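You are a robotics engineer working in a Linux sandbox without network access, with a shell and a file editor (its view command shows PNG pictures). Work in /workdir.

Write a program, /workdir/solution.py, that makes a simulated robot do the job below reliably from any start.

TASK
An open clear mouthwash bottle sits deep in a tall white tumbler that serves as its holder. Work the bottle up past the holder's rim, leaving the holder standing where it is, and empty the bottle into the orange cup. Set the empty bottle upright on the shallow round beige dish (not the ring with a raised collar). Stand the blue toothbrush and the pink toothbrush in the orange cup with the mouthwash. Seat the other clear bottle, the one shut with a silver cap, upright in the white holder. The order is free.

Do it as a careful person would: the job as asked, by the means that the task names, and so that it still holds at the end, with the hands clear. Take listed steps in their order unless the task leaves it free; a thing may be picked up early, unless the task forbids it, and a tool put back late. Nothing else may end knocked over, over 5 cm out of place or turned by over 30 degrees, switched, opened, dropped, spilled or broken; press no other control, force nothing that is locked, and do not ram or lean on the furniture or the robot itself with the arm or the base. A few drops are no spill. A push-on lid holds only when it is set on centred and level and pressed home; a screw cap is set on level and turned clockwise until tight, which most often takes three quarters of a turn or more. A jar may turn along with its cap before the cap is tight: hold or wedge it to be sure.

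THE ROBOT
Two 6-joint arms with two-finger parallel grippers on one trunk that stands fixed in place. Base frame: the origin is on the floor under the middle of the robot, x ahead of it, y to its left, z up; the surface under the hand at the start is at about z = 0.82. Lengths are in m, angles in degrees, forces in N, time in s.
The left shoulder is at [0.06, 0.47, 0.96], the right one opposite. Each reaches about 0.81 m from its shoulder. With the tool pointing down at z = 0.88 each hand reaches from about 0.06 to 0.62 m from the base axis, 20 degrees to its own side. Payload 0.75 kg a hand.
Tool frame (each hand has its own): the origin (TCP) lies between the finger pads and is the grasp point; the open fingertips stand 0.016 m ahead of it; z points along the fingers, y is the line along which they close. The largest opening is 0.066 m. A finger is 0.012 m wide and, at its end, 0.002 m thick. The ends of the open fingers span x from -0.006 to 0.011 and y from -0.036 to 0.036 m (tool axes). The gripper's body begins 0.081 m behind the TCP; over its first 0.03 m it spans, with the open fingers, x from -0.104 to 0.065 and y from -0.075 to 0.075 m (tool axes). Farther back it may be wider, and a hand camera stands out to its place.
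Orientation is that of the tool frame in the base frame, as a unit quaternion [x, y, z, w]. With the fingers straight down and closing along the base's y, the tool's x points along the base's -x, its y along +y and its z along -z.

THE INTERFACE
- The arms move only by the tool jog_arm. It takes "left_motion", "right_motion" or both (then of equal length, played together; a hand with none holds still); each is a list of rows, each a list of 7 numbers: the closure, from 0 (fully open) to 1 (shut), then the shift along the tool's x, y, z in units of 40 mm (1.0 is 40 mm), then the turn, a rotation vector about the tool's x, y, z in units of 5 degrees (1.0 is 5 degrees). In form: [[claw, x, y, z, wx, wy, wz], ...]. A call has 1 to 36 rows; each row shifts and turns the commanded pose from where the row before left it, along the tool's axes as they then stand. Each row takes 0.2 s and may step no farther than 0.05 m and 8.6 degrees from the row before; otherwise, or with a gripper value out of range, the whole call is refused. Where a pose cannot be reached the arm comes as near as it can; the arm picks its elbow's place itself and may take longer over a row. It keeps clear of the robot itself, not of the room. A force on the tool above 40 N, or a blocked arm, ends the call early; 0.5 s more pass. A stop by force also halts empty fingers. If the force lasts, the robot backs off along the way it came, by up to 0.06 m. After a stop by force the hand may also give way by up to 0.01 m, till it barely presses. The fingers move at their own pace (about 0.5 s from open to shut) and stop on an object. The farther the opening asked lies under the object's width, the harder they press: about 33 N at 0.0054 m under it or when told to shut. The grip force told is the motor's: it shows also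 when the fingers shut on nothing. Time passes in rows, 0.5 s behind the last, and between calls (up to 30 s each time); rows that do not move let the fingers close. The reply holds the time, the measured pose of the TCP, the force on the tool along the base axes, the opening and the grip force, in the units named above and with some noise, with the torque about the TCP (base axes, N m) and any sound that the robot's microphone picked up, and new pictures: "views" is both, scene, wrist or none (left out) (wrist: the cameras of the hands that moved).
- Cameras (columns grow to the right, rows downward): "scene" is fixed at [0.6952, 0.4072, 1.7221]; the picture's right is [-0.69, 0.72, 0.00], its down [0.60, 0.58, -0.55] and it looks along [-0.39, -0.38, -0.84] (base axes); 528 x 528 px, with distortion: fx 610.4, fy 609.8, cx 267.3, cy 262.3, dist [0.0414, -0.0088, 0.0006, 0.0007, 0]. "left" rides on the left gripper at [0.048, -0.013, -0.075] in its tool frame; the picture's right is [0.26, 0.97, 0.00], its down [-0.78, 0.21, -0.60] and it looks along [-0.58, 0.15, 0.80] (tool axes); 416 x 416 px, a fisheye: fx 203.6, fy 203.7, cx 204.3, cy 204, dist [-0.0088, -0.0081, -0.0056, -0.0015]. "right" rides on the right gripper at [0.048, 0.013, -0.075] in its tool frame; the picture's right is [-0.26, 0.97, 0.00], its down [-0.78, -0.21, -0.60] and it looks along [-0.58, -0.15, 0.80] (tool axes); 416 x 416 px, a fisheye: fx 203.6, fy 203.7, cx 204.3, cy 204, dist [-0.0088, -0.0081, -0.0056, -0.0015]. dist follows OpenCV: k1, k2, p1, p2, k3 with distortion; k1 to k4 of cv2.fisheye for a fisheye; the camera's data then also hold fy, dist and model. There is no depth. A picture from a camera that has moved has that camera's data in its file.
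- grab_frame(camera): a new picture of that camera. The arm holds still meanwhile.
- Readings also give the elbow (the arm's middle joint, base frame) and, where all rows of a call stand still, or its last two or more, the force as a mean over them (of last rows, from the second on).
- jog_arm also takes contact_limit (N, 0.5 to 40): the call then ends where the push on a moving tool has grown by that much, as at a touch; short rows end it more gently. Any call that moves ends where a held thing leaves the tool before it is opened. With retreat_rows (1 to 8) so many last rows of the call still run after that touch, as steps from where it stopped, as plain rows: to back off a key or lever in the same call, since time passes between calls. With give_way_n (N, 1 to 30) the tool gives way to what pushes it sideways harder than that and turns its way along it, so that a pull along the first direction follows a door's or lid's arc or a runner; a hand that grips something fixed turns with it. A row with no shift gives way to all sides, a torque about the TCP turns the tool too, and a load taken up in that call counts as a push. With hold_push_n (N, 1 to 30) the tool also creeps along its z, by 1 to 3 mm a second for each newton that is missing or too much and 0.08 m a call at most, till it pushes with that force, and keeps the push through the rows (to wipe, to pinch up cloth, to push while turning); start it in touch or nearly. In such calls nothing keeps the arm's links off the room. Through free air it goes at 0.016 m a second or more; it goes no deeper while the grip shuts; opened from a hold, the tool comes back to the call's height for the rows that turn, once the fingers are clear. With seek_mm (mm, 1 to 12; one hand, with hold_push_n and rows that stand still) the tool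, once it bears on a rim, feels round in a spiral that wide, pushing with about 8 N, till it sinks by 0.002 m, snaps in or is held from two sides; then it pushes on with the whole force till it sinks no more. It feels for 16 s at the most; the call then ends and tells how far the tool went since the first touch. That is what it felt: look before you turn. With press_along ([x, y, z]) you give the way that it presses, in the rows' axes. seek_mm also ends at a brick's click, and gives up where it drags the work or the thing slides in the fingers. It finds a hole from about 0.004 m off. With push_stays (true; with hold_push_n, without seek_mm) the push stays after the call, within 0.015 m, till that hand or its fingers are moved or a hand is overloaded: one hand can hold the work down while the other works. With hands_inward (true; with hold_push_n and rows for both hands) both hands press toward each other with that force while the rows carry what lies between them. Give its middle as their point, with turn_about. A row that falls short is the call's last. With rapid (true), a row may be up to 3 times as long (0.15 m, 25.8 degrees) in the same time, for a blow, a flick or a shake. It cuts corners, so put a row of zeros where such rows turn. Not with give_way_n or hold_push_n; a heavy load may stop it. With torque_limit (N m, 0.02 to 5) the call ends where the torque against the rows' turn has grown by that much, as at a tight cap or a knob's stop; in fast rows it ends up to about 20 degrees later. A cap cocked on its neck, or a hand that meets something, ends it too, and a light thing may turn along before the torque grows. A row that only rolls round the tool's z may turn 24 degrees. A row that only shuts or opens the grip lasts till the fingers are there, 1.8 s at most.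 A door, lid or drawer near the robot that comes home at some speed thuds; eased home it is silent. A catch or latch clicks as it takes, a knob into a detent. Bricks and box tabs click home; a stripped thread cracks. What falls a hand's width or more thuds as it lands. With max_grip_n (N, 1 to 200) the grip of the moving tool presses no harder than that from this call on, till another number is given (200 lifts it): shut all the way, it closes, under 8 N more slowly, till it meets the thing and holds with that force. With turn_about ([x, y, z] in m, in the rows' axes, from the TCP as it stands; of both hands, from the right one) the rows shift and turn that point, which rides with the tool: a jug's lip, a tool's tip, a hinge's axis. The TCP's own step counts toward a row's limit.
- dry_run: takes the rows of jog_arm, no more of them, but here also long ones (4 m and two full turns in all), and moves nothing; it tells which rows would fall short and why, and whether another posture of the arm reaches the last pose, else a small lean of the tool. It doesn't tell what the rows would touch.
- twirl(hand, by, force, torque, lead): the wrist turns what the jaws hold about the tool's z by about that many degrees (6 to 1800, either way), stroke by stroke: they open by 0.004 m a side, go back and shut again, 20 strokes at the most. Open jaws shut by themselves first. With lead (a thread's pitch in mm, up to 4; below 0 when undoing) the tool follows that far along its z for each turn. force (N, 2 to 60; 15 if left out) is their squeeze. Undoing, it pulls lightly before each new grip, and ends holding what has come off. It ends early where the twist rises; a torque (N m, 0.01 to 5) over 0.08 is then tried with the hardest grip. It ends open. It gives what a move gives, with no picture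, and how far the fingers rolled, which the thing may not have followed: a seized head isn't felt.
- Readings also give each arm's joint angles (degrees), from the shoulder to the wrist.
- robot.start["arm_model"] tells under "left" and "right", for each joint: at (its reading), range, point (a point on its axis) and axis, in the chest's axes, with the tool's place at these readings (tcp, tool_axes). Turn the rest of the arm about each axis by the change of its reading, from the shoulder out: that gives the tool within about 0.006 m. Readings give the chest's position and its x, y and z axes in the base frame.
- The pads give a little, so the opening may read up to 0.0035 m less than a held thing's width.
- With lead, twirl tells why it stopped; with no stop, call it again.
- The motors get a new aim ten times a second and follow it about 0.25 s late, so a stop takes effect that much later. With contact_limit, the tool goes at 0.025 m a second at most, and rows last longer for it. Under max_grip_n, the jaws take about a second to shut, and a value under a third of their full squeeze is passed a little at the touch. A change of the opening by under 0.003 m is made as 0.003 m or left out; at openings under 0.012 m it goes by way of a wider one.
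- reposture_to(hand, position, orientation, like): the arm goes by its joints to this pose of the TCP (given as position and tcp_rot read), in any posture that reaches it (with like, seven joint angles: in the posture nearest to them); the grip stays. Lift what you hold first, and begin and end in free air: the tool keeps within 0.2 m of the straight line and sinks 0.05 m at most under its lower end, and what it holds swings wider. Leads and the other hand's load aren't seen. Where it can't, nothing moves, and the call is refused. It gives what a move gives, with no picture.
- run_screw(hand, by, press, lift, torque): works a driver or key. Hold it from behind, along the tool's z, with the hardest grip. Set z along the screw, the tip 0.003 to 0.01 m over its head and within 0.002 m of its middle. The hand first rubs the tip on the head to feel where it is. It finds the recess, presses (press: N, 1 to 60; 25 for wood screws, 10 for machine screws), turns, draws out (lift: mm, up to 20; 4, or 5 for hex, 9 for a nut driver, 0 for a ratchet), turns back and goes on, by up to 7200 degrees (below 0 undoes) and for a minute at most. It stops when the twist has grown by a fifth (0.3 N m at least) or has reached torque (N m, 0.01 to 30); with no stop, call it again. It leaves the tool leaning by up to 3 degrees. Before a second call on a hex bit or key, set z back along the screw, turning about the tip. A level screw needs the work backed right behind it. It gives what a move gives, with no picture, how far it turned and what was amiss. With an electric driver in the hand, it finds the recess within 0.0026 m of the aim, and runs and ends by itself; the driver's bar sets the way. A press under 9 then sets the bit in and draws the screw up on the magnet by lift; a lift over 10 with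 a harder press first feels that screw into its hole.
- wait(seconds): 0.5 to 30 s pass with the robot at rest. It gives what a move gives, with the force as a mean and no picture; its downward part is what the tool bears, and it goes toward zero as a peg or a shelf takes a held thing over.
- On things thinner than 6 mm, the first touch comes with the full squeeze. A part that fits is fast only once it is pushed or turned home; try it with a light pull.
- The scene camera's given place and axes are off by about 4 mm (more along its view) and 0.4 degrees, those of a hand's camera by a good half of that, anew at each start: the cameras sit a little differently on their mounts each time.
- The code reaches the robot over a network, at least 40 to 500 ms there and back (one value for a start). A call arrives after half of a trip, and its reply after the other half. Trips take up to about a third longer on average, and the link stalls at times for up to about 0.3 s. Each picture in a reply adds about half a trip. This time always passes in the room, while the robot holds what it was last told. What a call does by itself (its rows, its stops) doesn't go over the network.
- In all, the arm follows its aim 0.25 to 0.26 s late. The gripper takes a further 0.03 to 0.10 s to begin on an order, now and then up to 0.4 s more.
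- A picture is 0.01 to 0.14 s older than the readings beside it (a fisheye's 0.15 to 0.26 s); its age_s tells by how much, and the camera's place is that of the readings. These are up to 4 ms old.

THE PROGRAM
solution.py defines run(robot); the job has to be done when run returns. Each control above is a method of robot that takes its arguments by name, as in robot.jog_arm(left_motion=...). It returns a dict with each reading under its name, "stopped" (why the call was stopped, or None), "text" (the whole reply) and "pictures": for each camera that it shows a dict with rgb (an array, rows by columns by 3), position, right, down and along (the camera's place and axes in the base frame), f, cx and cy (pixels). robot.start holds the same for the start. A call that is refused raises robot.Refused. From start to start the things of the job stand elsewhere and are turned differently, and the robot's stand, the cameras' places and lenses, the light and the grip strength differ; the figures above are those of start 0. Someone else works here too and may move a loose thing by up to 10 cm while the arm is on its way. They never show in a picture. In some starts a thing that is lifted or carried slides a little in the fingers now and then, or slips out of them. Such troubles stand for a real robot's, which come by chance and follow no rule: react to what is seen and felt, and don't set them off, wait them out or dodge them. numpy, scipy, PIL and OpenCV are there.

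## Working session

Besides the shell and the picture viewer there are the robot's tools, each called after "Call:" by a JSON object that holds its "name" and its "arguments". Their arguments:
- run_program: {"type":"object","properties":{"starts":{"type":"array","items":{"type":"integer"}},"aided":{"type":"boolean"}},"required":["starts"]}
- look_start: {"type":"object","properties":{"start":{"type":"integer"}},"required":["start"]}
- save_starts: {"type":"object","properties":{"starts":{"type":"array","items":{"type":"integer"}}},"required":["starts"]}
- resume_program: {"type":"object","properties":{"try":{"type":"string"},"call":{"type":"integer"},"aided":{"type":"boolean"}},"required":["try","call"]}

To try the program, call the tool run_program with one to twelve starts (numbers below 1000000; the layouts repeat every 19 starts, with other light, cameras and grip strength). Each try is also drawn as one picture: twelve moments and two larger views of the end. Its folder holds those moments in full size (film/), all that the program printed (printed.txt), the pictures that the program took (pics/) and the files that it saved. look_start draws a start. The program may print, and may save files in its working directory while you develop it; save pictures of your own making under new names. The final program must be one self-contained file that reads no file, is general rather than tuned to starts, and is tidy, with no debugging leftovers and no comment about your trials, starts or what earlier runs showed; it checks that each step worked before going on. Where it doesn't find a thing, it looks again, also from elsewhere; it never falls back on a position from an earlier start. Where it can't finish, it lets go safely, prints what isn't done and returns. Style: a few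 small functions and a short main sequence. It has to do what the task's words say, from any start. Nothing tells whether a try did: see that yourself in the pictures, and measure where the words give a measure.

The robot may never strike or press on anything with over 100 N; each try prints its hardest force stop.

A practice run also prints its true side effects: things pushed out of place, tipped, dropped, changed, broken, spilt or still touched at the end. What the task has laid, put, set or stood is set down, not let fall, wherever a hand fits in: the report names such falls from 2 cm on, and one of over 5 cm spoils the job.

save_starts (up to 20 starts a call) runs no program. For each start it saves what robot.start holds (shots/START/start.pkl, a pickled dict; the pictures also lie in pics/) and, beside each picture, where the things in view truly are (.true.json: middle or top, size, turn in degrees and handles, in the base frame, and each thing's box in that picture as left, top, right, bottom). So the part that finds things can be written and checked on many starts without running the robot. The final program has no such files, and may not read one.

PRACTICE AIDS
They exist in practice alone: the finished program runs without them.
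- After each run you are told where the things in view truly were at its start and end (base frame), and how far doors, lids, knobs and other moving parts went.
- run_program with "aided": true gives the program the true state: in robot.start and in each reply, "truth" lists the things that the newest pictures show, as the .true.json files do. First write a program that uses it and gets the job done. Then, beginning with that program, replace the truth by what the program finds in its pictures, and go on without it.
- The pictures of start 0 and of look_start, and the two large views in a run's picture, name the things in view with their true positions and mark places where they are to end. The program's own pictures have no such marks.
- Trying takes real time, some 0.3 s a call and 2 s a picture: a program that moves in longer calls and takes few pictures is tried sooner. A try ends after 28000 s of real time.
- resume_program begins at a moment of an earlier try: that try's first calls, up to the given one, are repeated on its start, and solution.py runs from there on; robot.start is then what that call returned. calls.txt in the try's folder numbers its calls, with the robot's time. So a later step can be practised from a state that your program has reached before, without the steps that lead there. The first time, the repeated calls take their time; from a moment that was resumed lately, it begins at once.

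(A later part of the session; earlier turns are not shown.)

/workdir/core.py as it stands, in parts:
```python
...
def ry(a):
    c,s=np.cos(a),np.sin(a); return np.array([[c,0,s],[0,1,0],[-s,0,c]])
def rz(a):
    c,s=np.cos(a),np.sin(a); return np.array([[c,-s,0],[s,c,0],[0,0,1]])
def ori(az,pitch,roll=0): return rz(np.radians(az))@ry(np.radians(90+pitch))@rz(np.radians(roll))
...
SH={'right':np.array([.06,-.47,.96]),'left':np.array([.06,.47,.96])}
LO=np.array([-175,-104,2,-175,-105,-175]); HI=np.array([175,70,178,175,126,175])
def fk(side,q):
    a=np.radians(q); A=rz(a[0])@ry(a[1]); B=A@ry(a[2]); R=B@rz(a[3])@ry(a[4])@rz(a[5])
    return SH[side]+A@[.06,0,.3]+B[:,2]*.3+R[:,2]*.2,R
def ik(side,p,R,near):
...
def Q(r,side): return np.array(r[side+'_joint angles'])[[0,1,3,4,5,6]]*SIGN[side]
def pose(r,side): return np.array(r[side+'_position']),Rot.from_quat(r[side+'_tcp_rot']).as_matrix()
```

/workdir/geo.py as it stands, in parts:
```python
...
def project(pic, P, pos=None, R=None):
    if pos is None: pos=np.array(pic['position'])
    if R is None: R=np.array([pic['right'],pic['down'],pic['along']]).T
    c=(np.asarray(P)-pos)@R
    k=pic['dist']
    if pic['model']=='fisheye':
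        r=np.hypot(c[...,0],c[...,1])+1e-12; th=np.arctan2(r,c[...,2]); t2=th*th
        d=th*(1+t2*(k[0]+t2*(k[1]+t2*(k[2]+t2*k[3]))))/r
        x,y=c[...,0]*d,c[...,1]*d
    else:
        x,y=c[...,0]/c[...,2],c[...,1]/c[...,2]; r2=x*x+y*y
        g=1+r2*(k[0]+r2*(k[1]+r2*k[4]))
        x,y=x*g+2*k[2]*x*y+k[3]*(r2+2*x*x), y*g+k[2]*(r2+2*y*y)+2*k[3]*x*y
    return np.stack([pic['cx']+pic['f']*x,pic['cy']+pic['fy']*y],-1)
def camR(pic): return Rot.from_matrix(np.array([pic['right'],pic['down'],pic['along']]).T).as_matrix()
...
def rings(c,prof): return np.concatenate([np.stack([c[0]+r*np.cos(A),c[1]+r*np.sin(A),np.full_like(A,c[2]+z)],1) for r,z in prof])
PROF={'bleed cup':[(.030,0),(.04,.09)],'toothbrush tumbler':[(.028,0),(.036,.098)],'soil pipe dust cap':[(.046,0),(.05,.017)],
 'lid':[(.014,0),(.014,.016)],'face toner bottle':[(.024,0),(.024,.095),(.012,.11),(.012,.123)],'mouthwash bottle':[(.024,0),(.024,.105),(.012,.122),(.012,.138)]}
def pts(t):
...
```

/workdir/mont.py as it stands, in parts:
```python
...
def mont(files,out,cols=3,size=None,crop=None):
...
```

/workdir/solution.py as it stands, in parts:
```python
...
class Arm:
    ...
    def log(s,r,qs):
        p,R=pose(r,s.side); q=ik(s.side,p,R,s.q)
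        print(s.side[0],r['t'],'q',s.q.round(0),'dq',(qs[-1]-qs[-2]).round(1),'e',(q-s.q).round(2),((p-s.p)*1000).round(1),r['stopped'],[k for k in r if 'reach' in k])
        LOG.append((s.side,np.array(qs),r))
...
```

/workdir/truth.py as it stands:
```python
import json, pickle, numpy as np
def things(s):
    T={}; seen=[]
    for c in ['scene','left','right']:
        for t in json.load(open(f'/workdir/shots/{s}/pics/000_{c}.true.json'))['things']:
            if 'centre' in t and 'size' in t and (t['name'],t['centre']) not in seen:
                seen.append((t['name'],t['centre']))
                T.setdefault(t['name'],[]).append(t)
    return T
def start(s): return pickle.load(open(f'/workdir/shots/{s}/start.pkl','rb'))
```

View /workdir/v/a.png

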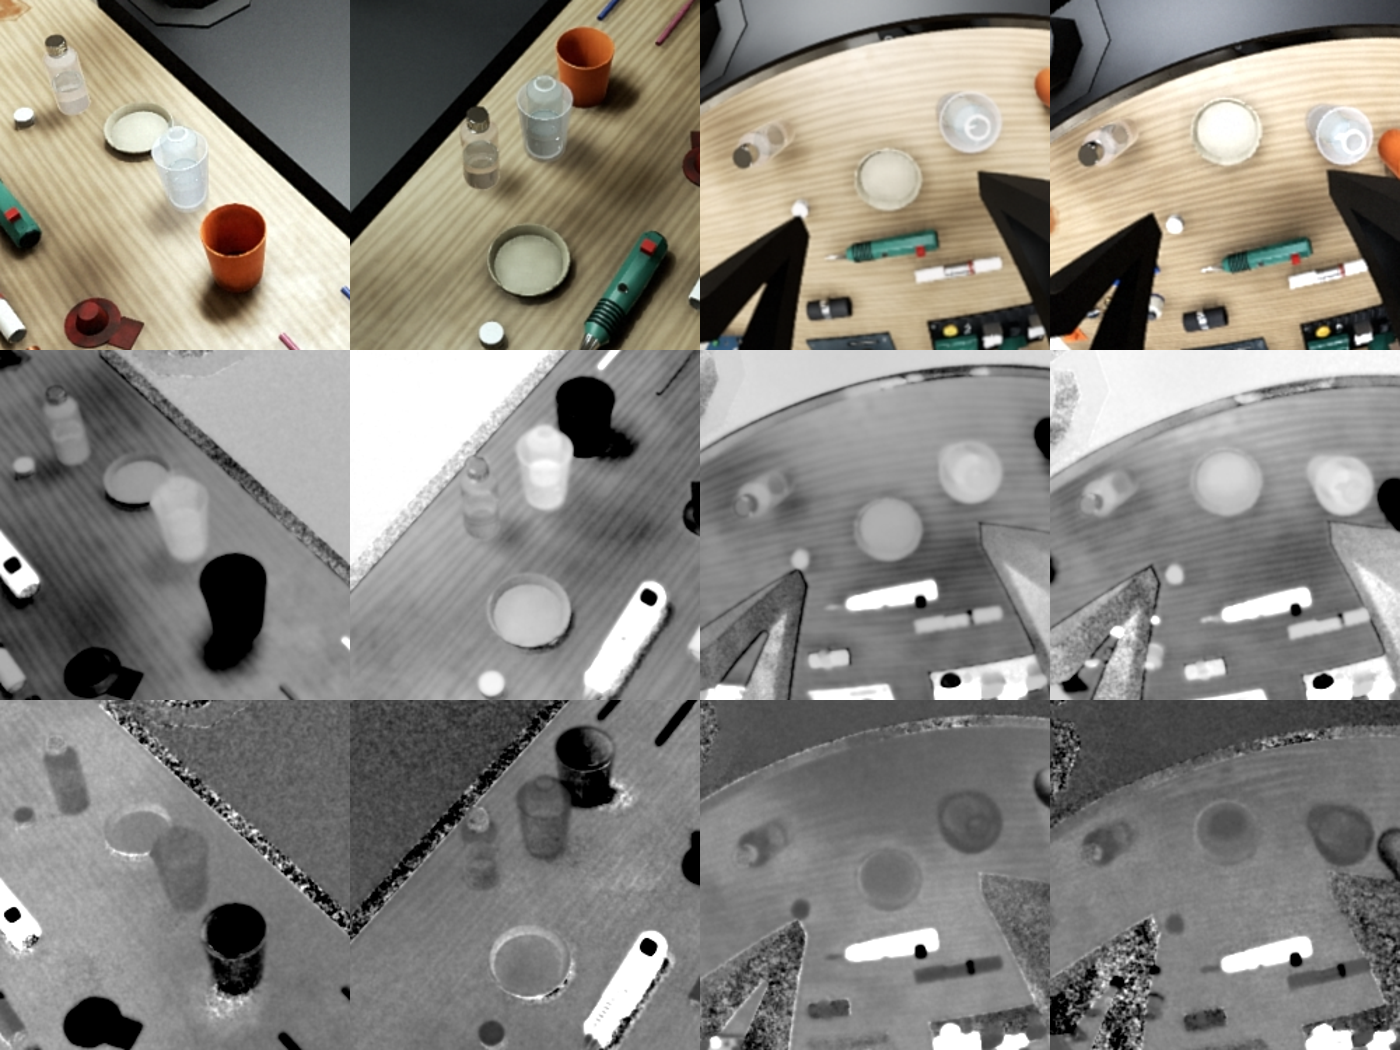

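```bash
cd /workdir; cat > vis0.py <<'E'
import numpy as np, cv2
from geo import project, camR
from scipy.ndimage import map_coordinates
from scipy.spatial.transform import Rotation as Rot
from scipy.optimize import least_squares
SHAPE={'cup':[(.031,0),(.04,.09)],'holder':[(.028,0),(.036,.098)],'dish':[(.045,0),(.05,.017)],'lid':[(.014,0),(.014,.016)],
       'toner':[(.024,0),(.024,.094),(.015,.110)]}
CH={'cup':'red','holder':'blue','dish':'blue','lid':'blue','toner':'blue'}
def maps(pic):
    I=cv2.GaussianBlur(pic['rgb'].astype(np.float32),(0,0),.6)
    g=np.mgrid[.25:.5:.005,-.4:.4:.005].reshape(2,-1).T; uv=project(pic,np.c_[g,np.full(len(g),.82)]).round().astype(int)
    ok=(uv>=0).all(1)&(uv<I.shape[0]).all(1); s=I[uv[ok,1],uv[ok,0]]; s=s[s[:,0]>70]
    kg,kb=np.median(s[:,1]/s[:,0]),np.median(s[:,2]/s[:,0])
    S=cv2.GaussianBlur(I[...,0],(0,0),8)+30
    return {'blue':(I[...,2]-kb*I[...,0])/S,'red':(kg*I[...,0]-I[...,1])/S,'lum':I.mean(2)/S}
def contour(prof,c,eye,n=40,m=6):
    """points, outward 3D directions"""
    v=eye-c; d=np.hypot(v[0],v[1]); a0=np.arctan2(v[1],v[0]); h=v[2]
    pr=np.array([(0,prof[0][1])]+list(prof)+[(0,prof[-1][1])]); e=np.diff(pr,axis=0); N=np.c_[e[:,1],-e[:,0]]/np.linalg.norm(e,axis=1)[:,None]
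    A=(np.arange(n)+.5)*2*np.pi/n; P=[];T=[]
    f=[N[k,0]*(d*np.cos(A)-pr[k,0])+N[k,1]*(h-pr[k,1]) for k in range(len(N))]
    for k in range(1,len(N)):
        for a,f0,f1 in zip(A,f[k-1],f[k]):
            if f0*f1<0: nn=N[k-1]*abs(f1)+N[k]*abs(f0); P.append((pr[k,0],a,pr[k,1])); T.append(nn/np.linalg.norm(nn))
    for k in range(1,len(N)-1):
        cs=(pr[k,0]-N[k,1]*(h-pr[k,1])/N[k,0])/d
        if abs(cs)<1:
            mm=max(1,int(round(np.linalg.norm(e[k])/.008)))
            for t in (np.arange(mm)+.5)/mm:
                for s in (1,-1): q=pr[k]+t*e[k]; P.append((q[0],s*np.arccos(cs),q[1])); T.append(N[k])
    P=np.array(P);T=np.array(T); a=P[:,1]+a0
    return c+np.c_[P[:,0]*np.cos(a),P[:,0]*np.sin(a),P[:,2]],np.c_[T[:,0]*np.cos(a),T[:,0]*np.sin(a),T[:,1]]
def normals(pic,P,N,pos,R):
    uv=project(pic,P,pos,R); T=np.cross(N,P-pos); T/=np.linalg.norm(T,axis=1)[:,None]
    t=project(pic,P+T*1e-4,pos,R)-uv; n=np.c_[t[:,1],-t[:,0]]; n/=np.linalg.norm(n,axis=1)[:,None]
    n*=np.sign(((project(pic,P+N*1e-4,pos,R)-uv)*n).sum(1))[:,None]
    return uv,n
def samp(M,uv): return map_coordinates(M,[uv[...,1],uv[...,0]],order=1,mode='constant')
def edges(M,uv,n,W):
    s=np.arange(-W-1,W+1.01,.25); t=np.c_[n[:,1],-n[:,0]]
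    V=sum(samp(M,uv[:,None]+s[None,:,None]*n[:,None]+k*t[:,None]) for k in (-1,0,1))/3
    D=V[:,:-8]-V[:,8:]; s=s[4:-4]; k=D.argmax(1); top=D.max(1)
    w=(D-.7*top[:,None]).clip(0)*(abs(s[None]-s[k][:,None])<1.6)+1e-12
    return (w*s).sum(1)/w.sum(1),top*(k>0)*(k<len(s)-1)
def fit(pic,objs,shape=SHAPE,search=7,ret=False):
    M=maps(pic); pos0=np.array(pic['position']); R0=camR(pic); lum=pic['rgb'].max(2).astype(np.float32); dark=cv2.erode(lum,np.ones((7,7)))
    C=[(k,)+contour(shape[k],c,pos0) for k,c in objs]
    g=np.radians(np.arange(-search,search+.1,.7)); rv=np.stack(np.meshgrid(g,g,g[::2]),-1).reshape(-1,3); Rs=R0@Rot.from_rotvec(rv).as_matrix(); sc=0
    for k,P,N in C:
        uv,n=normals(pic,P,N,pos0,R0); cam=np.einsum('pi,kij->kpj',P-pos0,Rs); U=project(pic,cam,np.zeros(3),np.eye(3))
        sc=sc+np.tanh((samp(M[CH[k]],U-2.5*n)-samp(M[CH[k]],U+2.5*n))/.08).mean(1)
    x=np.r_[0,0,0,(R0@rv[sc.argmax()])]
    for W in (5,3,2.5,2):
        pos,R=pos0+x[:3],Rot.from_rotvec(x[3:]).as_matrix()@R0; O=[]
        for k,c in objs:
            P,N=contour(shape[k],c,pos); uv,n=normals(pic,P,N,pos,R); s,top=edges(M[CH[k]],uv,n,W)
            ok=(top>.025)&(samp(dark,uv)>(12 if k=='cup' else 25))
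            if ok.mean()>.4: O.append((k,P[ok],(uv+s[:,None]*n)[ok],n[ok],N[ok],c))
        if not O: return None
        P,U,n=[np.concatenate([o[i] for o in O]) for i in (1,2,3)]
        f=lambda x:np.r_[((project(pic,P,pos0+x[:3],Rot.from_rotvec(x[3:]).as_matrix()@R0)-U)*n).sum(1),x[:3]/.04,x[3:]/.2]
        r=least_squares(f,x,loss='cauchy',f_scale=.5); x=r.x
    cov=np.linalg.inv(r.jac.T@r.jac)*.3**2
    return dict(x=x,pos=pos0+x[:3],R=Rot.from_rotvec(x[3:]).as_matrix()@R0,O=O,res=r.fun[:-6],cov=cov)
def draw(pic,F,objs,shape=SHAPE,z=2):
    im=cv2.resize(pic['rgb'],None,fx=z,fy=z,interpolation=cv2.INTER_CUBIC)
    for k,c in objs:
        for u in project(pic,contour(shape[k],c,F['pos'])[0],F['pos'],F['R']): cv2.circle(im,tuple(np.round((u+.5)*z-.5).astype(int)),1,(0,160,0),-1)
    for o in F['O']:
        for u in o[2]: cv2.circle(im,tuple(np.round((u+.5)*z-.5).astype(int)),1,(255,0,0),-1)
    return im
NAME={'bleed cup':'cup','toothbrush tumbler':'holder','soil pipe dust cap':'dish','lid':'lid','face toner bottle':'toner'}
def objects(s):
    from truth import things
    T=things(s%19); o=[(NAME[n],np.r_[t['centre'][:2],.82]) for n in NAME if n!='lid' for t in T[n]]
    H=[c for k,c in o if k=='holder'][0]
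    return o+[('lid',np.r_[H[0]+.1,H[1]-.27,.82])]
E
python3 - <<'E'
from vis0 import *; import pickle; from mont import mont; from core import *
s,L=pickle.load(open('runs/003_start9/log.pkl','rb')); objs=objects(9); ims=[]
for side,qs,r in L:
    pic=r['pictures'].get(side)
    if pic is None: continue
    F=fit(pic,objs)
    if F is None: continue
    p,R=pose(r,side)
    print(side[0],Q(r,side).round(0),'dp',(F['x'][:3]*1000).round(1),'rot tool',(R.T@np.degrees(F['x'][3:])).round(1),'res %.2f'%np.median(abs(F['res'])),len(F['O']),'sd',(np.sqrt(np.diag(F['cov']))[[0,3]]*[1000,57]).round(1))
    ims.append(draw(pic,F,objs))
mont([ims[i][:560] for i in (0,2,8,12,17,22)],'v/a.png',2,700)
E
```

```text
r [58.  4. 84. -0. 78.  1.] dp [-10.3   5.7  -1.6] rot tool [ 1.7 -3.4 -1.7] res 0.17 3 sd [0.6 0.1]
r [ 53.  10.  85.   0.  84. -70.] dp [-8.8  4.1 -0.1] rot tool [ 3.8  0.8 -1.6] res 0.21 3 sd [0.4 0.1]
r [ 61.  -1. 100.  -5.  49.  21.] dp [-11.7   7.1   0.9] rot tool [-0.2 -3.6 -2.5] res 0.14 3 sd [0.5 0.1]
r [ 61.  14.  82.   2.  79. -57.] dp [-4.4  6.3  2.6] rot tool [ 1.8 -0.6 -0.9] res 0.29 2 sd [0.5 0.1]
r [ 47.   6.  89.   6.  76. -72.] dp [-7.4  3.9  0.6] rot tool [ 3.5  0.9 -1.9] res 0.21 3 sd [0.5 0.1]
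r [55.  6. 86. -1. 60. 51.] dp [-9.   7.5  1.8] rot tool [-1.8 -2.8 -2.1] res 0.23 4 sd [0.4 0. ]
r [58. 16. 75. -0. 82. 19.] dp [-10.7   7.3  -2.5] rot tool [ 0.7 -3.9 -1.4] res 0.20 4 sd [0.4 0. ]
r [ 65.   1. 103. -10.  60.  66.] dp [-10.8   7.5  -0.1] rot tool [-2.7 -2.7 -2. ] res 0.23 4 sd [0.4 0. ]
r [ 63.   7.  82.  -4.  78. -23.] dp [-11.1   5.3  -1.1] rot tool [ 2.9 -2.4 -1.6] res 0.17 3 sd [0.6 0.1]
r [ 63.  17.  67.  -0.  96. -14.] dp [-12.4   5.7  -2.9] rot tool [ 2.8 -2.7 -1.1] res 0.12 3 sd [0.5 0.1]
r [58.  1. 92.  0. 68.  0.] dp [-9.7  6.2 -1.2] rot tool [ 1.5 -3.2 -2.1] res 0.14 3 sd [0.5 0.1]
r [ 49. -24. 145. -30. -17.  57.] dp [-18.   4.   5.] rot tool [-3.1 -1.  -2.3] res 0.17 2 sd [0.8 0.1]
r [ 56. -25. 145.  20. -16.  31.] dp [-12.1   1.7   3. ] rot tool [-2.5 -2.2 -2.8] res 0.12 3 sd [0.6 0.1]
l [-58.  -2.  89.  -0.  78.  -1.] dp [-0.5 -0.6 -3.2] rot tool [ 0.4  2.4 -5.6] res 0.21 3 sd [0.8 0.1]
l [-52.  -8. 110.  -7.  52.   5.] dp [-1.2  1.9 -3.9] rot tool [ 0.5  1.6 -6.4] res 0.28 2 sd [0.9 0.2]
l [-58.  12.  75.   2.  83.  44.] dp [ 0.6  4.2 -4.9] rot tool [ 2.   1.2 -5.4] res 0.26 4 sd [0.7 0.1]
l [-54. -22. 115.  -8.  56. -18.] dp [  9.  -11.6   2.9] rot tool [-1.3  4.4 -5.5] res 0.37 2 sd [1.4 0.1]
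l [-56.  -8. 112.  -6.  62. -22.] dp [ 5.7  8.3 -4. ] rot tool [ 0.7  2.1 -3.3] res 0.17 1 sd [7.2 0.3]
l [-56.   0.  94.   3.  73. -34.] dp [ 0.4 -7.6  1.5] rot tool [-2.7  2.8 -5. ] res 0.37 3 sd [0.7 0.1]
l [-50.   9.  83.  -0.  83.  -6.] dp [ 7.   8.3 -1.9] rot tool [ 2.   1.3 -1.3] res 0.16 1 sd [5.8 0.2]
l [-59.   4.  96.  -4.  70.  55.] dp [-0.2  5.9 -5.2] rot tool [ 1.8  0.9 -5.7] res 0.34 3 sd [0.6 0.1]
l [-50.   6.  79.   2.  88.  23.] dp [ 6.8 -6.1 -2.1] rot tool [ 2.7  3.5 -5.5] res 0.25 3 sd [1.  0.1]
l [-58.  -3.  97.  -0.  68.  -0.] dp [ 0.4  0.6 -3.8] rot tool [ 0.6  2.3 -5.8] res 0.19 2 sd [0.9 0.1]
l [-78. -26. 146. -66. -39.  19.] dp [ -0.9  -5.3 -10.8] rot tool [ 3.6 -1.8 21.4] res 0.13 1 sd [11.9  1.9]
l [-59. -28. 149. -17. -22.  40.] dp [-4.5 42.5 12.3] rot tool [-0.4  5.2 -7.3] res 0.24 3 sd [1.1 0.1]
l [-70. -30. 149. -61. -23.  56.] dp [11.   2.6 -1.8] rot tool [ 0.6  3.5 -6.8] res 0.41 3 sd [0.6 0.1]
l [-67. -31. 152. -38. -26.  76.] dp [-4.7  6.9 11.4] rot tool [ 1.6  6.  -5.6] res 0.30 2 sd [1.4 0.1]
```

View /workdir/v/a.png

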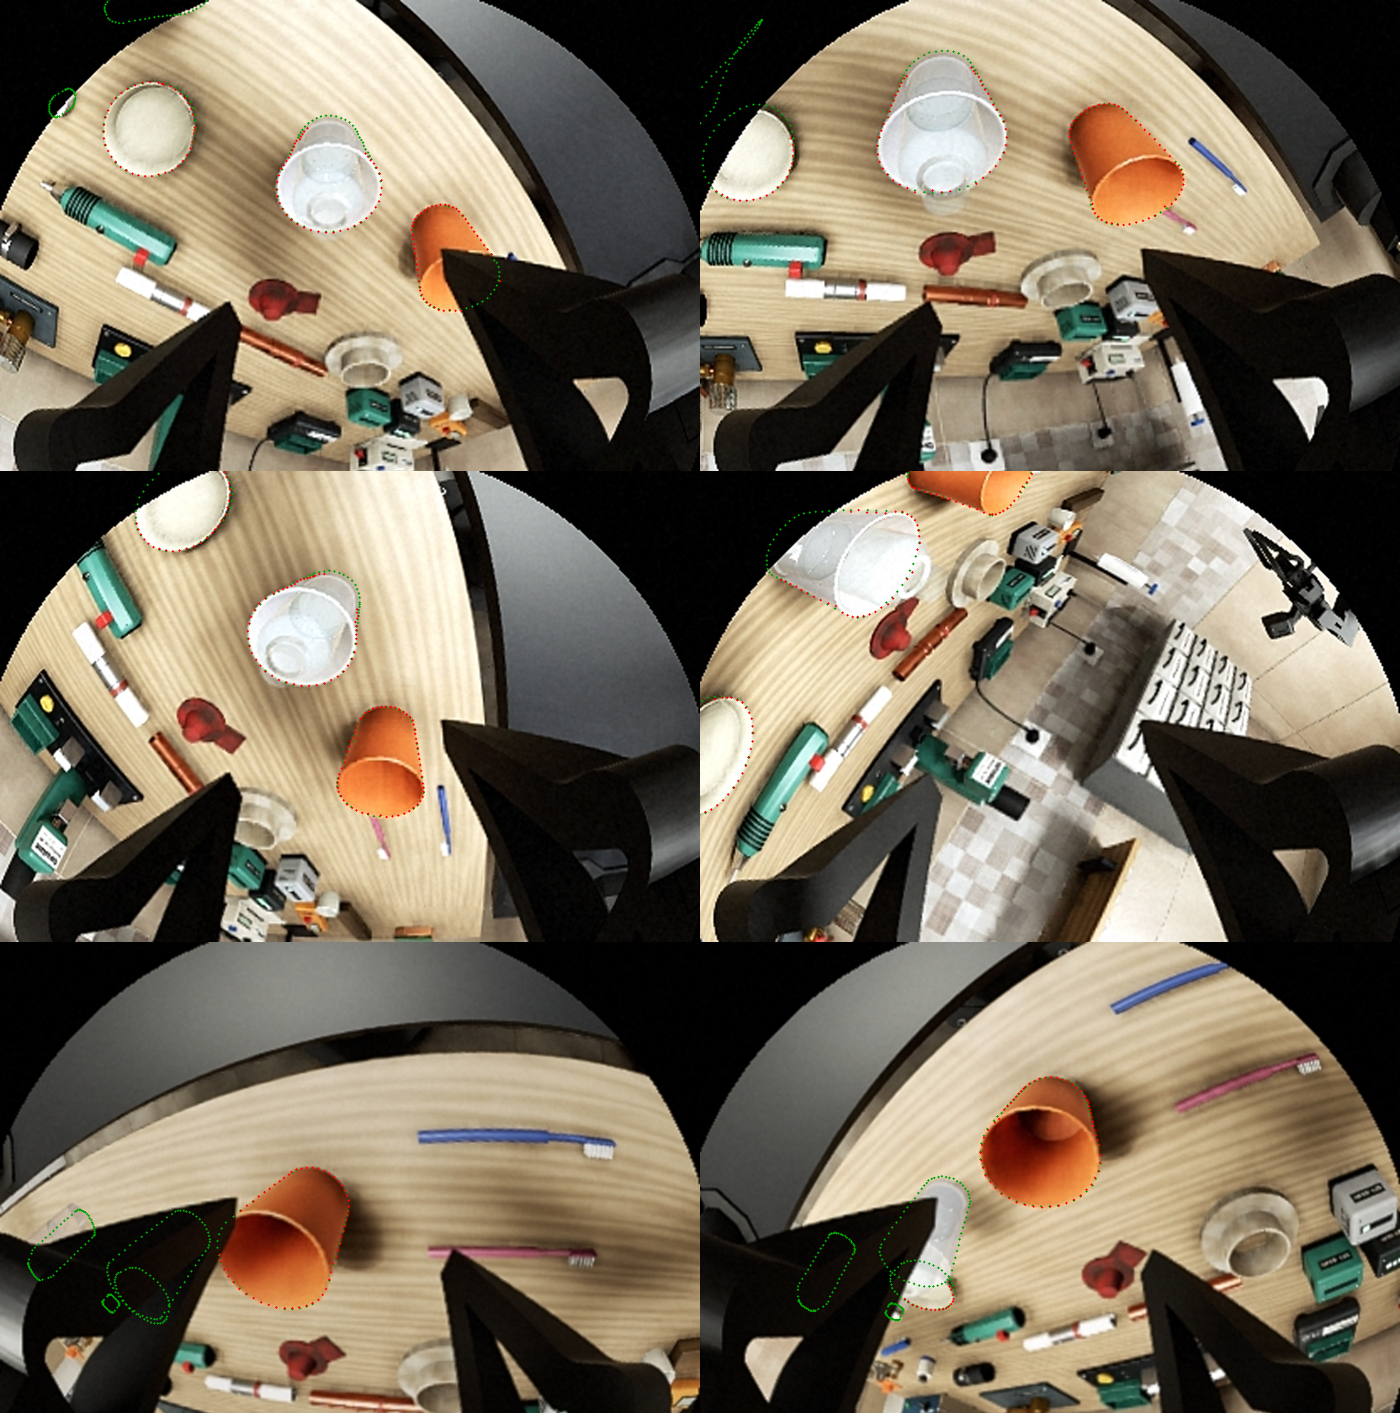

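```bash
cd /workdir; cat > ana1.py <<'E'
from vis0 import *; import pickle,sys; from core import *
def frames(side,q):
    a=np.radians(q); A0=rz(a[0]); A=A0@ry(a[1]); B=A@ry(a[2]); C=B@rz(a[3]); D=C@ry(a[4]); R=D@rz(a[5])
    s=SH[side]; e=s+A@[.06,0,.3]; w=e+B[:,2]*.3
    return np.array([A0[:,2],A[:,1],B[:,1],B[:,2],C[:,1],D[:,2]]),np.array([s,s,e,w,w,w]),w+R[:,2]*.2,R
def grav(side,q):
    ax,pt,p,R=frames(side,q); s,e,w=pt[1],pt[2],pt[3]
    M=[(1,.793,s+.69*(e-s)),(2,.322,e+.35*(w-e)),(3,.415,e+.84*(w-e)),(4,.115,w+R[:,2]*.045),(5,.85,w+R@[-.012,0,.115])]
    return np.array([sum(np.cross(c-pt[j],[0,0,-9.81*m])@ax[j] for k,m,c in M if k>=j) for j in range(6)])
def load(run,st):
    s,L=pickle.load(open(f'runs/{run}/log.pkl','rb')); objs=objects(st); D=[]
    for side,qs,r in L:
        pic=r['pictures'].get(side)
        if pic is None: continue
        F=fit(pic,objs,search=8)
        if F is None or len(F['O'])<2 or np.median(abs(F['res']))>.3: continue
        p,R=pose(r,side); q=ik(side,p,R,Q(r,side))
        D.append(dict(side=side,q=q,dq=qs[-1]-qs[-2],F=F,pic=pic,p=p,R=R,tau=grav(side,q),cp=R.T@(pic['position']-p),cR=R.T@camR(pic)))
    return D
if __name__=='__main__':
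  D=[d for d in load('003_start9',9) if d['side']=='right']
  print([d['cp']*1000 for d in D[:4]]); print(np.array([d['tau'] for d in D]))
  def res(x,use):
    out=[]
    for d in D:
        p,R=fk(d['side'],d['q']+x[:6]+use*x[12:18]*d['tau'])
        pos=p+R@(d['cp']+x[6:9]/1000); Rc=R@Rot.from_rotvec(np.radians(x[9:12])).as_matrix()@d['cR']
        out.append(np.r_[(d['F']['pos']-pos)*1000,np.degrees(Rot.from_matrix(d['F']['R']@Rc.T).as_rotvec())])
    return np.array(out)
  for use in (0,1):
    r=least_squares(lambda x:np.r_[(res(x,use)/[1,1,1,.2,.2,.2]).ravel(),x[:6]/3,x[6:9]/2,x[9:12]/.2,x[12:]/1],np.zeros(18),loss='soft_l1'); print(r.x); print(res(r.x,use).round(1))
E
python3 ana1.py
```

```text
[array([ 47.634,  12.776, -74.638]), array([ 47.615,  12.12 , -74.525]), array([ 47.391,  12.218, -74.4  ]), array([ 47.379,  12.245, -74.663])]
[[ 0.     6.334  4.537  0.005  0.343 -0.   ]
 [ 0.     6.635  4.243 -0.097  0.058 -0.002]
 [ 0.     5.97   4.752  0.094  0.609  0.011]
 [ 0.     7.19   4.33  -0.116  0.152 -0.006]
 [ 0.     6.352  4.367 -0.201  0.181 -0.011]
 [ 0.     6.683  4.721  0.097  0.526  0.035]
 [ 0.     7.485  4.425  0.038  0.228  0.004]
 [ 0.     5.84   4.418  0.234  0.322  0.018]
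 [ 0.     6.666  4.518  0.034  0.32  -0.016]
 [ 0.     7.483  4.281 -0.018  0.108 -0.001]
 [ 0.     6.025  4.613 -0.002  0.422  0.001]
 [ 0.     3.074  4.604 -0.085  0.888  0.049]
 [ 0.     3.037  4.606  0.148  0.953  0.073]]
[ 1.855 -1.101  1.489 -2.178 -3.397  0.618  0.587  3.885 -0.216  0.173 -0.176 -0.009  0.     0.     0.     0.     0.     0.   ]
[[-1.1 -0.6 -0.   0.1 -0.1  0. ]
 [-0.8  0.4 -0.4 -0.1 -0.1  0. ]
 [-0.9  0.8  0.3 -0.  -0.3 -0.1]
 [ 5.3  3.   2.4 -0.6  1.9 -0.6]
 [ 0.4  0.1  0.6 -0.2 -0.2  0.1]
 [ 0.5 -1.1 -0.2  0.2  0.   0. ]
 [-0.7 -0.8 -1.3  0.4  0.  -0.2]
 [-1.5  0.6 -1.   0.4  0.  -0.2]
 [-1.2  0.5 -0.1 -0.1 -0.  -0.1]
 [-1.4  0.1 -1.4  0.1  0.1  0. ]
 [-0.5  0.2  0.2 -0.1 -0.   0. ]
 [ 0.7 -0.3  2.6 -0.4 -0.8 -1.4]
 [-0.  -0.6 -1.4 -0.5 -1.  -1. ]]
[ 1.883 -1.478  1.919 -2.247 -3.416  0.654  0.363  3.867  0.35   0.113 -0.309 -0.01  -0.     0.052 -0.103  1.118  0.563 -0.828]
[[-1.1 -0.6 -0.   0.1 -0.  -0. ]
 [-0.8  0.4 -0.2 -0.  -0.1  0. ]
 [-0.7  0.9  0.1 -0.  -0.4 -0.1]
 [ 5.2  2.9  2.7 -0.5  2.  -0.6]
 [ 0.2  0.3  0.6 -0.1 -0.1  0.1]
 [ 0.7 -1.  -0.1  0.2  0.   0. ]
 [-0.7 -0.9 -0.8  0.3  0.1 -0.2]
 [-1.2  0.6 -1.2  0.3 -0.  -0.1]
 [-1.1  0.4  0.  -0.1 -0.1 -0.1]
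 [-1.5 -0.1 -0.8  0.   0.1  0. ]
 [-0.4  0.4  0.1 -0.1 -0.   0. ]
 [ 0.3 -0.2  2.2 -0.2 -0.6 -1.3]
 [ 0.2 -0.6 -1.9 -0.5 -1.2 -1. ]]
```

```bash
cd /workdir; cat > grip.py <<'E'
from truth import *; from geo import *; from core import *; import cv2; from mont import mont
import itertools
BOX=[((-.035,.035),(-.075,.075),(-.105,-.081)),((-.104,-.06),(-.022,.022),(-.125,-.081)),((.035,.065),(-.01,.03),(-.1,-.075)),((-.025,.025),(.033,.06),(-.081,-.05)),((-.006,.011),(.033,.036),(0,.016)),((-.025,.025),(-.06,-.033),(-.081,-.05)),((-.006,.011),(-.036,-.033),(0,.016))]
def ov(pic,p,R,r=80,z=3):
    c=project(pic,p-R[:,2]*.07); x0,y0=(c-r).astype(int)
    im=cv2.warpAffine((255*(pic['rgb']/255)**.5).astype(np.uint8),np.array([[z,0,-x0*z],[0,z,-y0*z]],float),(2*r*z,2*r*z),flags=cv2.INTER_CUBIC)
    for b,col in zip(BOX,[(255,0,0),(0,255,0),(255,255,0),(0,255,255),(255,0,255),(0,255,255),(255,0,255)]):
        V=np.array(list(itertools.product(*b))); U=((project(pic,p+V@R.T)-[x0,y0])*z).astype(int)
        for i in range(8):
            for k in (1,2,4):
                if i&k==0: cv2.line(im,tuple(U[i]),tuple(U[i|k]),col,1)
    return im
ims=[]
for s,side in [(14,'left'),(10,'right'),(4,'right')]:
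    d=start(s); ims.append(ov(d['pictures']['scene'],*pose(d,side),r=120,z=2))
s,L=pickle.load(open('runs/002_start0/log.pkl','rb'))
for i in (10,25,26):
    side,_,_,r=L[i]
    if 'scene' in r['pictures']: ims.append(ov(r['pictures']['scene'],*pose(r,side)))
mont(ims,'v/a.png',3,480)
E
python3 grip.py
```

```text
(no output)
```

View /workdir/v/a.png

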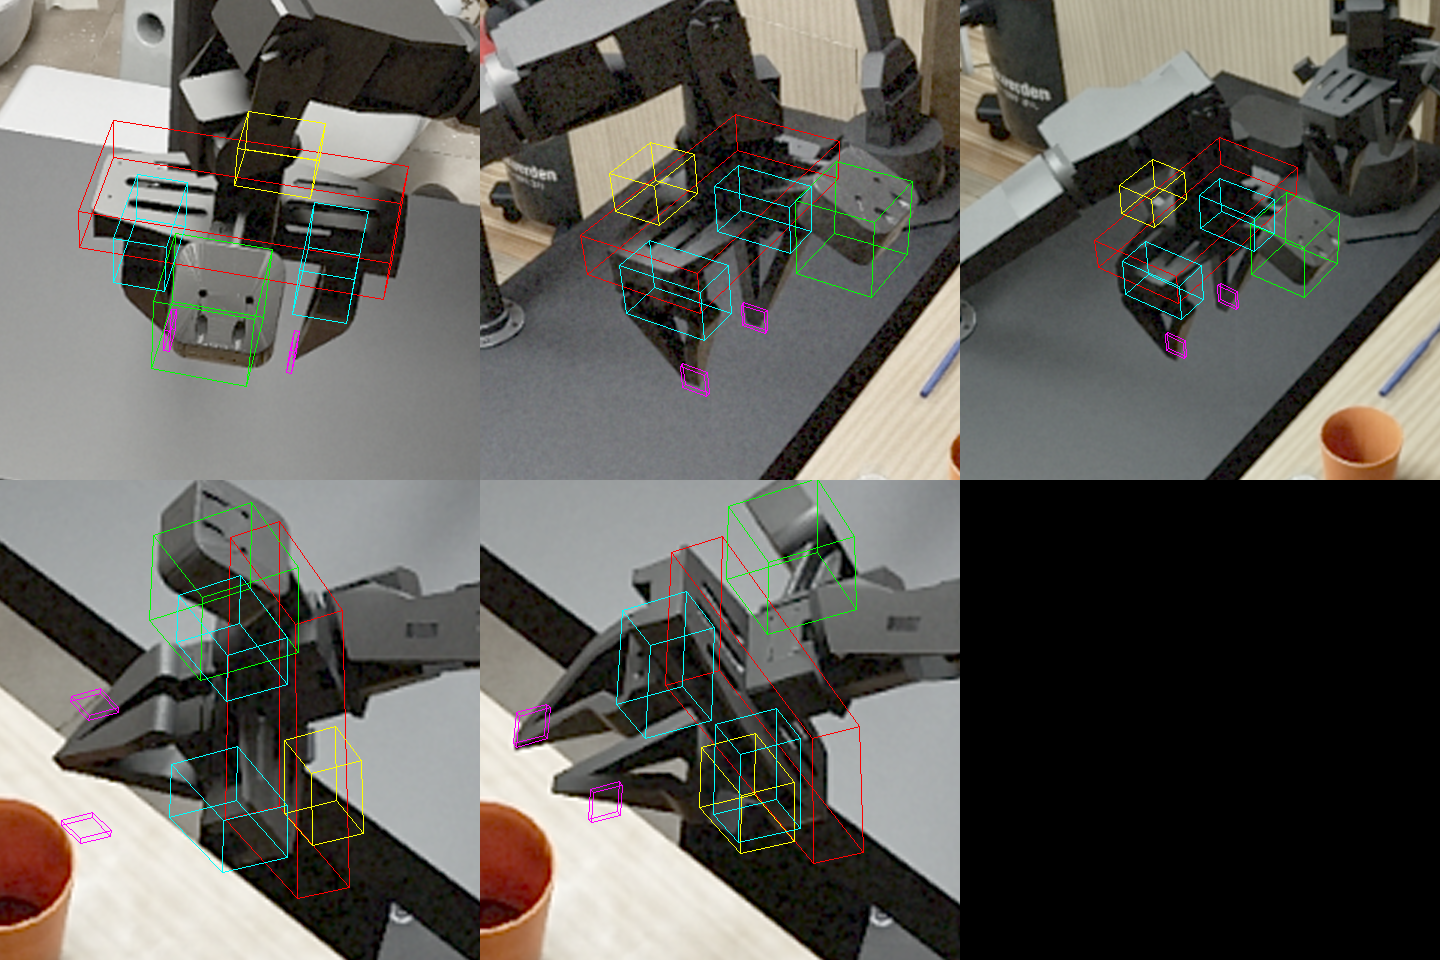

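```bash
cd /workdir; python3 - <<'E'
from truth import *; from geo import *; from core import *; import cv2; from mont import mont
S=[start(s) for s in range(20)]
ims=[]
for side in ('right','left'):
    A=np.mean([(d['pictures'][side]['rgb'].max(2)>45) for d in S],0)
    d=S[3]; pic=d['pictures'][side]; p,R=pose(d,side)
    x0,y0=(90,125) if side=='right' else (90,125); z=5
    for src in ((255*(pic['rgb']/255)**.5).astype(np.uint8),np.repeat((A*255).astype(np.uint8)[...,None],3,2)):
        im=cv2.warpAffine(src,np.array([[z,0,-x0*z],[0,z,-y0*z]],float),(235*z,125*z),flags=cv2.INTER_CUBIC)
        for y in (-.033,.033):
            for zz in (.016,.006,-.004,-.014,-.024):
                for x in (-.01,-.005,0,.005,.01):
                    u=((project(pic,p+R@[x,y,zz])-[x0,y0])*z).astype(int); cv2.circle(im,tuple(u),3 if x==0 else 2,(255,0,0) if x<=0 else (0,200,0),-1)
        ims.append(im)
mont(ims,'v/a.png',2,750)
cps=np.array([pose(d,s)[1].T@(d['pictures'][s]['position']-pose(d,s)[0]) for d in S for s in ('right','left')]); print(cps[::2].mean(0)*1000,cps[::2].std(0)*1000,cps[1::2].mean(0)*1000)
for s in ('right','left'):
    r=Rot.from_matrix([pose(d,s)[1].T@camR(d['pictures'][s]) for d in S]); print(r.mean().as_matrix().round(4), np.degrees((r*r.mean().inv()).magnitude()).max())
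print({(d['pictures'][s]['f'],d['pictures'][s]['cx'],d['pictures'][s]['cy'],tuple(d['pictures'][s]['dist'])) for d in S for s in ('right','left')})
E
```

```text
[ 47.651  12.657 -74.528] [0.371 0.264 0.175] [ 47.815 -12.656 -75.331]
[[-0.256 -0.775 -0.577]
 [ 0.967 -0.205 -0.153]
 [ 0.001 -0.597  0.802]] 0.22039841165203175
[[ 0.256 -0.776 -0.577]
 [ 0.967  0.205  0.153]
 [-0.    -0.597  0.802]] 0.21340991509886872
{(203.6, 204.3, 204.0, (np.float64(-0.0088), np.float64(-0.0081), np.float64(-0.0056), np.float64(-0.0015)))}
```

View /workdir/v/a.png

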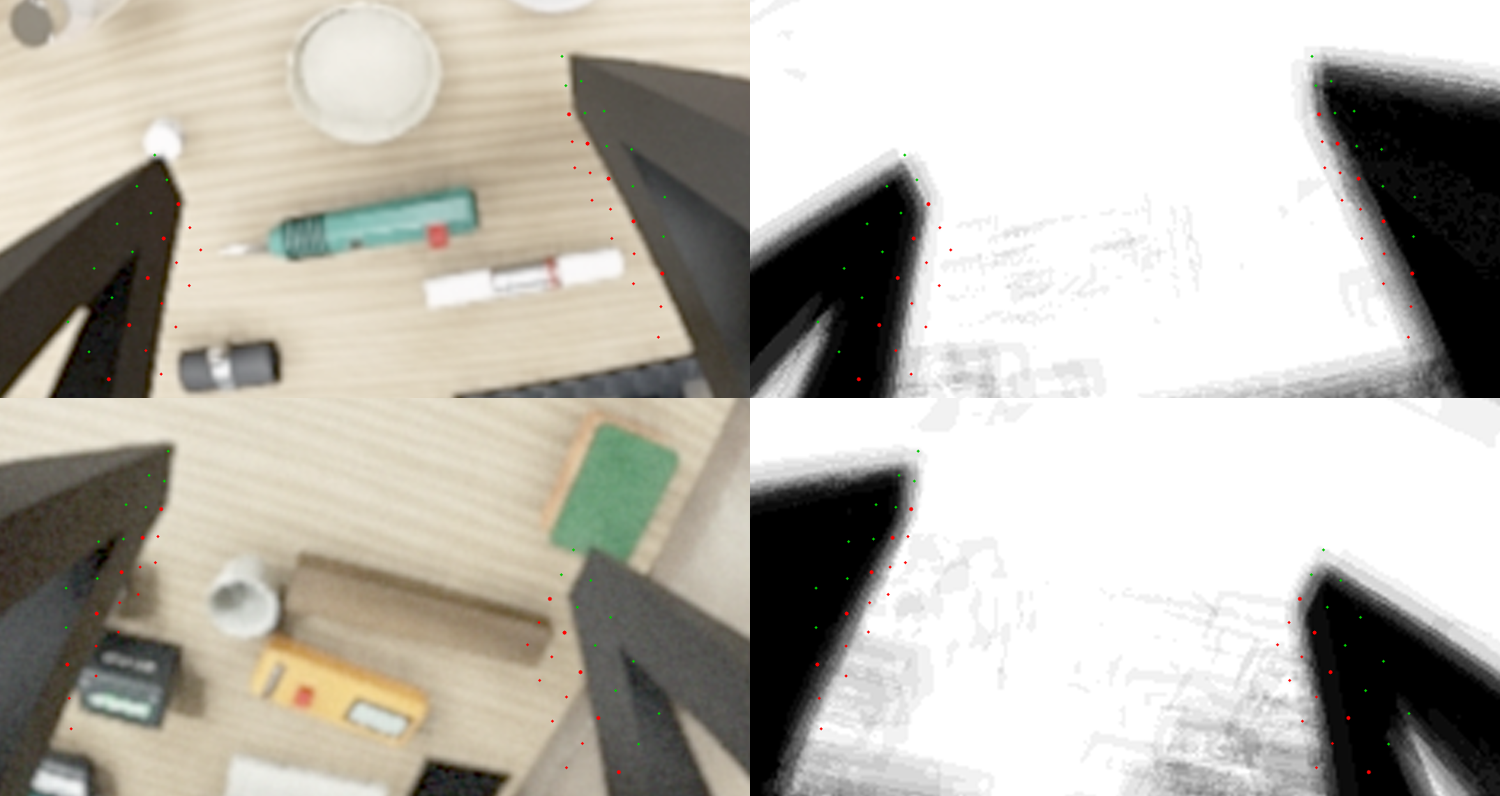

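```bash
cd /workdir; cat > plan0.py <<'E'
from core import *; from truth import things
import itertools
def box(x,y,z,step=.022):
    ax=[np.linspace(a,b,int(np.ceil((b-a)/step))+1) for a,b in (x,y,z)]
    return np.array(list(itertools.product(*ax)))
HAND=np.vstack([box((-.035,.035),(-.075,.075),(-.105,-.081)),box((-.104,-.05),(-.024,.024),(-.125,-.081)),box((.04,.065),(-.03,.03),(-.1,-.075)),box((-.03,.03),(-.03,.03),(-.23,-.12),.04),
   box((-.025,.025),(-.07,.07),(-.06,-.06)),[[.005,y*s,z] for s in (1,-1) for y,z in ((.036,.016),(.047,-.01),(.06,-.035))]])
def clear(P,obs):
    d=P[...,2].min()-.82
    for x,y,r,top in obs:
        a=np.hypot(P[...,0]-x,P[...,1]-y)-r; b=P[...,2]-top
        d=min(d,np.where((a>0)&(b>0),np.hypot(a,b),np.maximum(a,b)).min())
    return d
def interp(keys):
    out=[np.array(keys[0],float)]
    for a,b in zip(keys,keys[1:]):
        a,b=np.array(a,float),np.array(b,float); n=int(np.ceil(max(np.linalg.norm((b-a)[:3])/.025,np.linalg.norm((b-a)[3:])/6,1)))
        out+=[a+(b-a)*t for t in np.arange(1,n+1)/n]
    return out
def joints(poses,q):
    Qs=[]
    for p,R in poses:
        q2=ik('right',p,R,q)
        if q2 is None or (Qs and abs(q2-q).max()>25): return None
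        q=q2; Qs.append(q)
    return np.array(Qs)
def margin(Qs): return min((Qs-LO).min(),(HI-Qs).min(),abs(Qs[:,4]).min()-10)
AL=10; b=np.array([-np.cos(np.radians(AL)),0,-np.sin(np.radians(AL))]); mouth=.06*b
A=np.linspace(0,2*np.pi,8,endpoint=False); e1=np.array([0,1,0]); e2=np.cross(b,e1)
BOT=np.array([mouth-b*h+r*(np.cos(a)*e1+np.sin(a)*e2) for h,r in ((0,.013),(.033,.024),(.06,.024),(.085,.024),(.11,.024),(.138,.024)) for a in A])
def pour(C,az,P,s):
    out=[]
    for rho in np.arange(0,161,6.):
        R=ori(az,np.interp(rho,[0,70],[AL,P]),s*rho); ax=R@b; tilt=np.degrees(np.arccos(ax[2].clip(-1,1)))
        h=np.interp(tilt,[0,30,55,90,135],[.19,.13,.065,.04,.035]); back=np.interp(tilt,[0,55,90,135],[.02,.02,.015,0])
        u=ax[:2]/max(np.linalg.norm(ax[:2]),.3)
        out.append((np.r_[C-back*u,.91+h]-R@mouth,R))
    return out,tilt
def best(H,C,D,T,seated):
    obs=[(*C,.04,.91),(*H,.036,.918),(*H,.024,.951) if seated else (*T,.024,.946),(H[0]+.2,H[1]-.09,.025,.865),(H[0]+.2,H[1]-.14,.025,.865),(H[0]+.2,H[1]-.19,.025,.865)]
    azD=np.degrees(np.arctan2(D[1]+.47,D[0]-.06)); azC=np.degrees(np.arctan2(C[1]+.47,C[0]-.06)); G=[];Pn=[]
    for ag in azD+np.arange(-60,61,10):
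        u=np.array([np.cos(np.radians(ag)),np.sin(np.radians(ag))])
        keys=[[*(D-.06*u),1.08,ag,AL,0],[*(D-.06*u),.915,ag,AL,0],[*D,.905,ag,AL,0],[*D,1.04,ag,AL,0]]
        poses=[(k[:3],ori(*k[3:])) for k in interp(keys)]
        c=min(clear(p+HAND@R.T,obs) for p,R in poses)
        for q4 in (0,):
            Qs=joints(poses[::-1],np.array([azD,0,120,0,-40,0]))
            if Qs is not None: G.append((min(c*1000,margin(Qs)*2),c,margin(Qs),ag,Qs[0],keys[-1]))
    for ap,P,s in itertools.product(azC+np.arange(-60,61,15),(20,27,34),(1,-1)):
        poses,tilt=pour(C,ap,P,s); c=min(clear(p+np.vstack([HAND,BOT])@R.T,obs) for p,R in poses); Pn.append((c,ap,P,s,poses,tilt))
    res=(-99,)
    for g in sorted(G,key=lambda g:-g[0]):
        for c,ap,P,s,poses,tilt in sorted(Pn,key=lambda g:-g[0]):
            if min(g[0],c*1000)<=res[0]: break
            carry=[(k[:3],ori(*k[3:])) for k in interp([g[5],[*poses[0][0],ap,AL,0]])]
            Qs=joints(carry+poses,g[4])
            if Qs is None: continue
            sc=min(g[0],c*1000,margin(Qs)*2)
            if sc>res[0]: res=(round(sc),'gc',round(g[1]*1000),'pc',round(c*1000),'m',round(g[2]),round(margin(Qs)),'ag',round(g[3]-azD),'ap',round(ap-azC),P,s,round(tilt))
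    return res
if __name__=='__main__':
  for s in range(19):
    T=things(s); H,C,D,To=[np.array(T[n][0]['centre'][:2]) for n in ['toothbrush tumbler','bleed cup','soil pipe dust cap','face toner bottle']]
    print(s,*best(H,C,D,To,False),' | ',*best(H,C,D,To,True))
E
time python3 plan0.py
```

```text
0 11 gc 34 pc 11 m 33 16 ag 40 ap -30 27 1 136  |  11 gc 34 pc 11 m 37 28 ag -30 ap -30 27 1 136
1 11 gc 24 pc 11 m 37 12 ag 30 ap -15 27 1 136  |  11 gc 34 pc 11 m 28 14 ag 20 ap -30 27 1 136
2 11 gc 34 pc 11 m 22 28 ag -40 ap -30 27 1 136  |  11 gc 34 pc 11 m 22 28 ag -40 ap -30 27 1 136
3 11 gc 22 pc 11 m 13 16 ag 60 ap 60 27 -1 136  |  11 gc 34 pc 11 m 19 16 ag -10 ap 60 27 -1 136
4 11 gc 34 pc 11 m 19 20 ag 10 ap -45 27 1 136  |  11 gc 34 pc 11 m 29 26 ag -40 ap -45 27 1 136
5 11 gc 20 pc 11 m 29 26 ag 50 ap 30 27 -1 136  |  11 gc 26 pc 11 m 39 26 ag 30 ap 30 27 -1 136
6 11 gc 27 pc 11 m 33 24 ag 40 ap 45 27 -1 136  |  11 gc 34 pc 11 m 18 8 ag 10 ap 60 27 -1 136
7 7 gc 7 pc 11 m 19 13 ag 60 ap 15 27 -1 136  |  11 gc 34 pc 11 m 17 12 ag 10 ap -15 27 1 136
8 11 gc 34 pc 11 m 32 17 ag 40 ap -45 27 1 136  |  11 gc 34 pc 11 m 32 17 ag -40 ap -45 27 1 136
9 11 gc 29 pc 11 m 22 17 ag 50 ap 45 27 -1 136  |  11 gc 34 pc 11 m 30 17 ag -40 ap 45 27 -1 136
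10 11 gc 33 pc 11 m 17 19 ag -30 ap 30 27 -1 136  |  11 gc 34 pc 11 m 17 15 ag -30 ap 60 27 -1 136
11 11 gc 34 pc 11 m 18 15 ag -40 ap 60 27 -1 136  |  11 gc 34 pc 11 m 18 15 ag -40 ap 60 27 -1 136
12 11 gc 34 pc 11 m 29 19 ag 20 ap -45 27 1 136  |  11 gc 34 pc 11 m 31 20 ag -40 ap -45 27 1 136
13 11 gc 23 pc 11 m 21 9 ag -50 ap 15 27 -1 136  |  11 gc 34 pc 11 m 29 10 ag -40 ap 15 27 -1 136
14 11 gc 12 pc 11 m 29 14 ag 50 ap 45 27 -1 136  |  11 gc 24 pc 11 m 38 14 ag 30 ap 45 27 -1 136
15 11 gc 34 pc 11 m 30 18 ag -40 ap 60 27 -1 136  |  11 gc 34 pc 11 m 30 29 ag -40 ap -45 27 1 136
16 11 gc 32 pc 11 m 39 8 ag 30 ap -15 27 1 136  |  11 gc 34 pc 11 m 39 11 ag -30 ap -15 27 1 136
17 11 gc 34 pc 11 m 20 28 ag 50 ap 30 27 -1 136  |  11 gc 34 pc 11 m 21 19 ag -20 ap 30 27 -1 136
18 6 gc 6 pc 11 m 10 11 ag 60 ap -15 27 1 136  |  11 gc 34 pc 11 m 27 20 ag -30 ap -60 27 1 136
real	0m11.459s
user	0m11.363s
sys	0m0.114s
```

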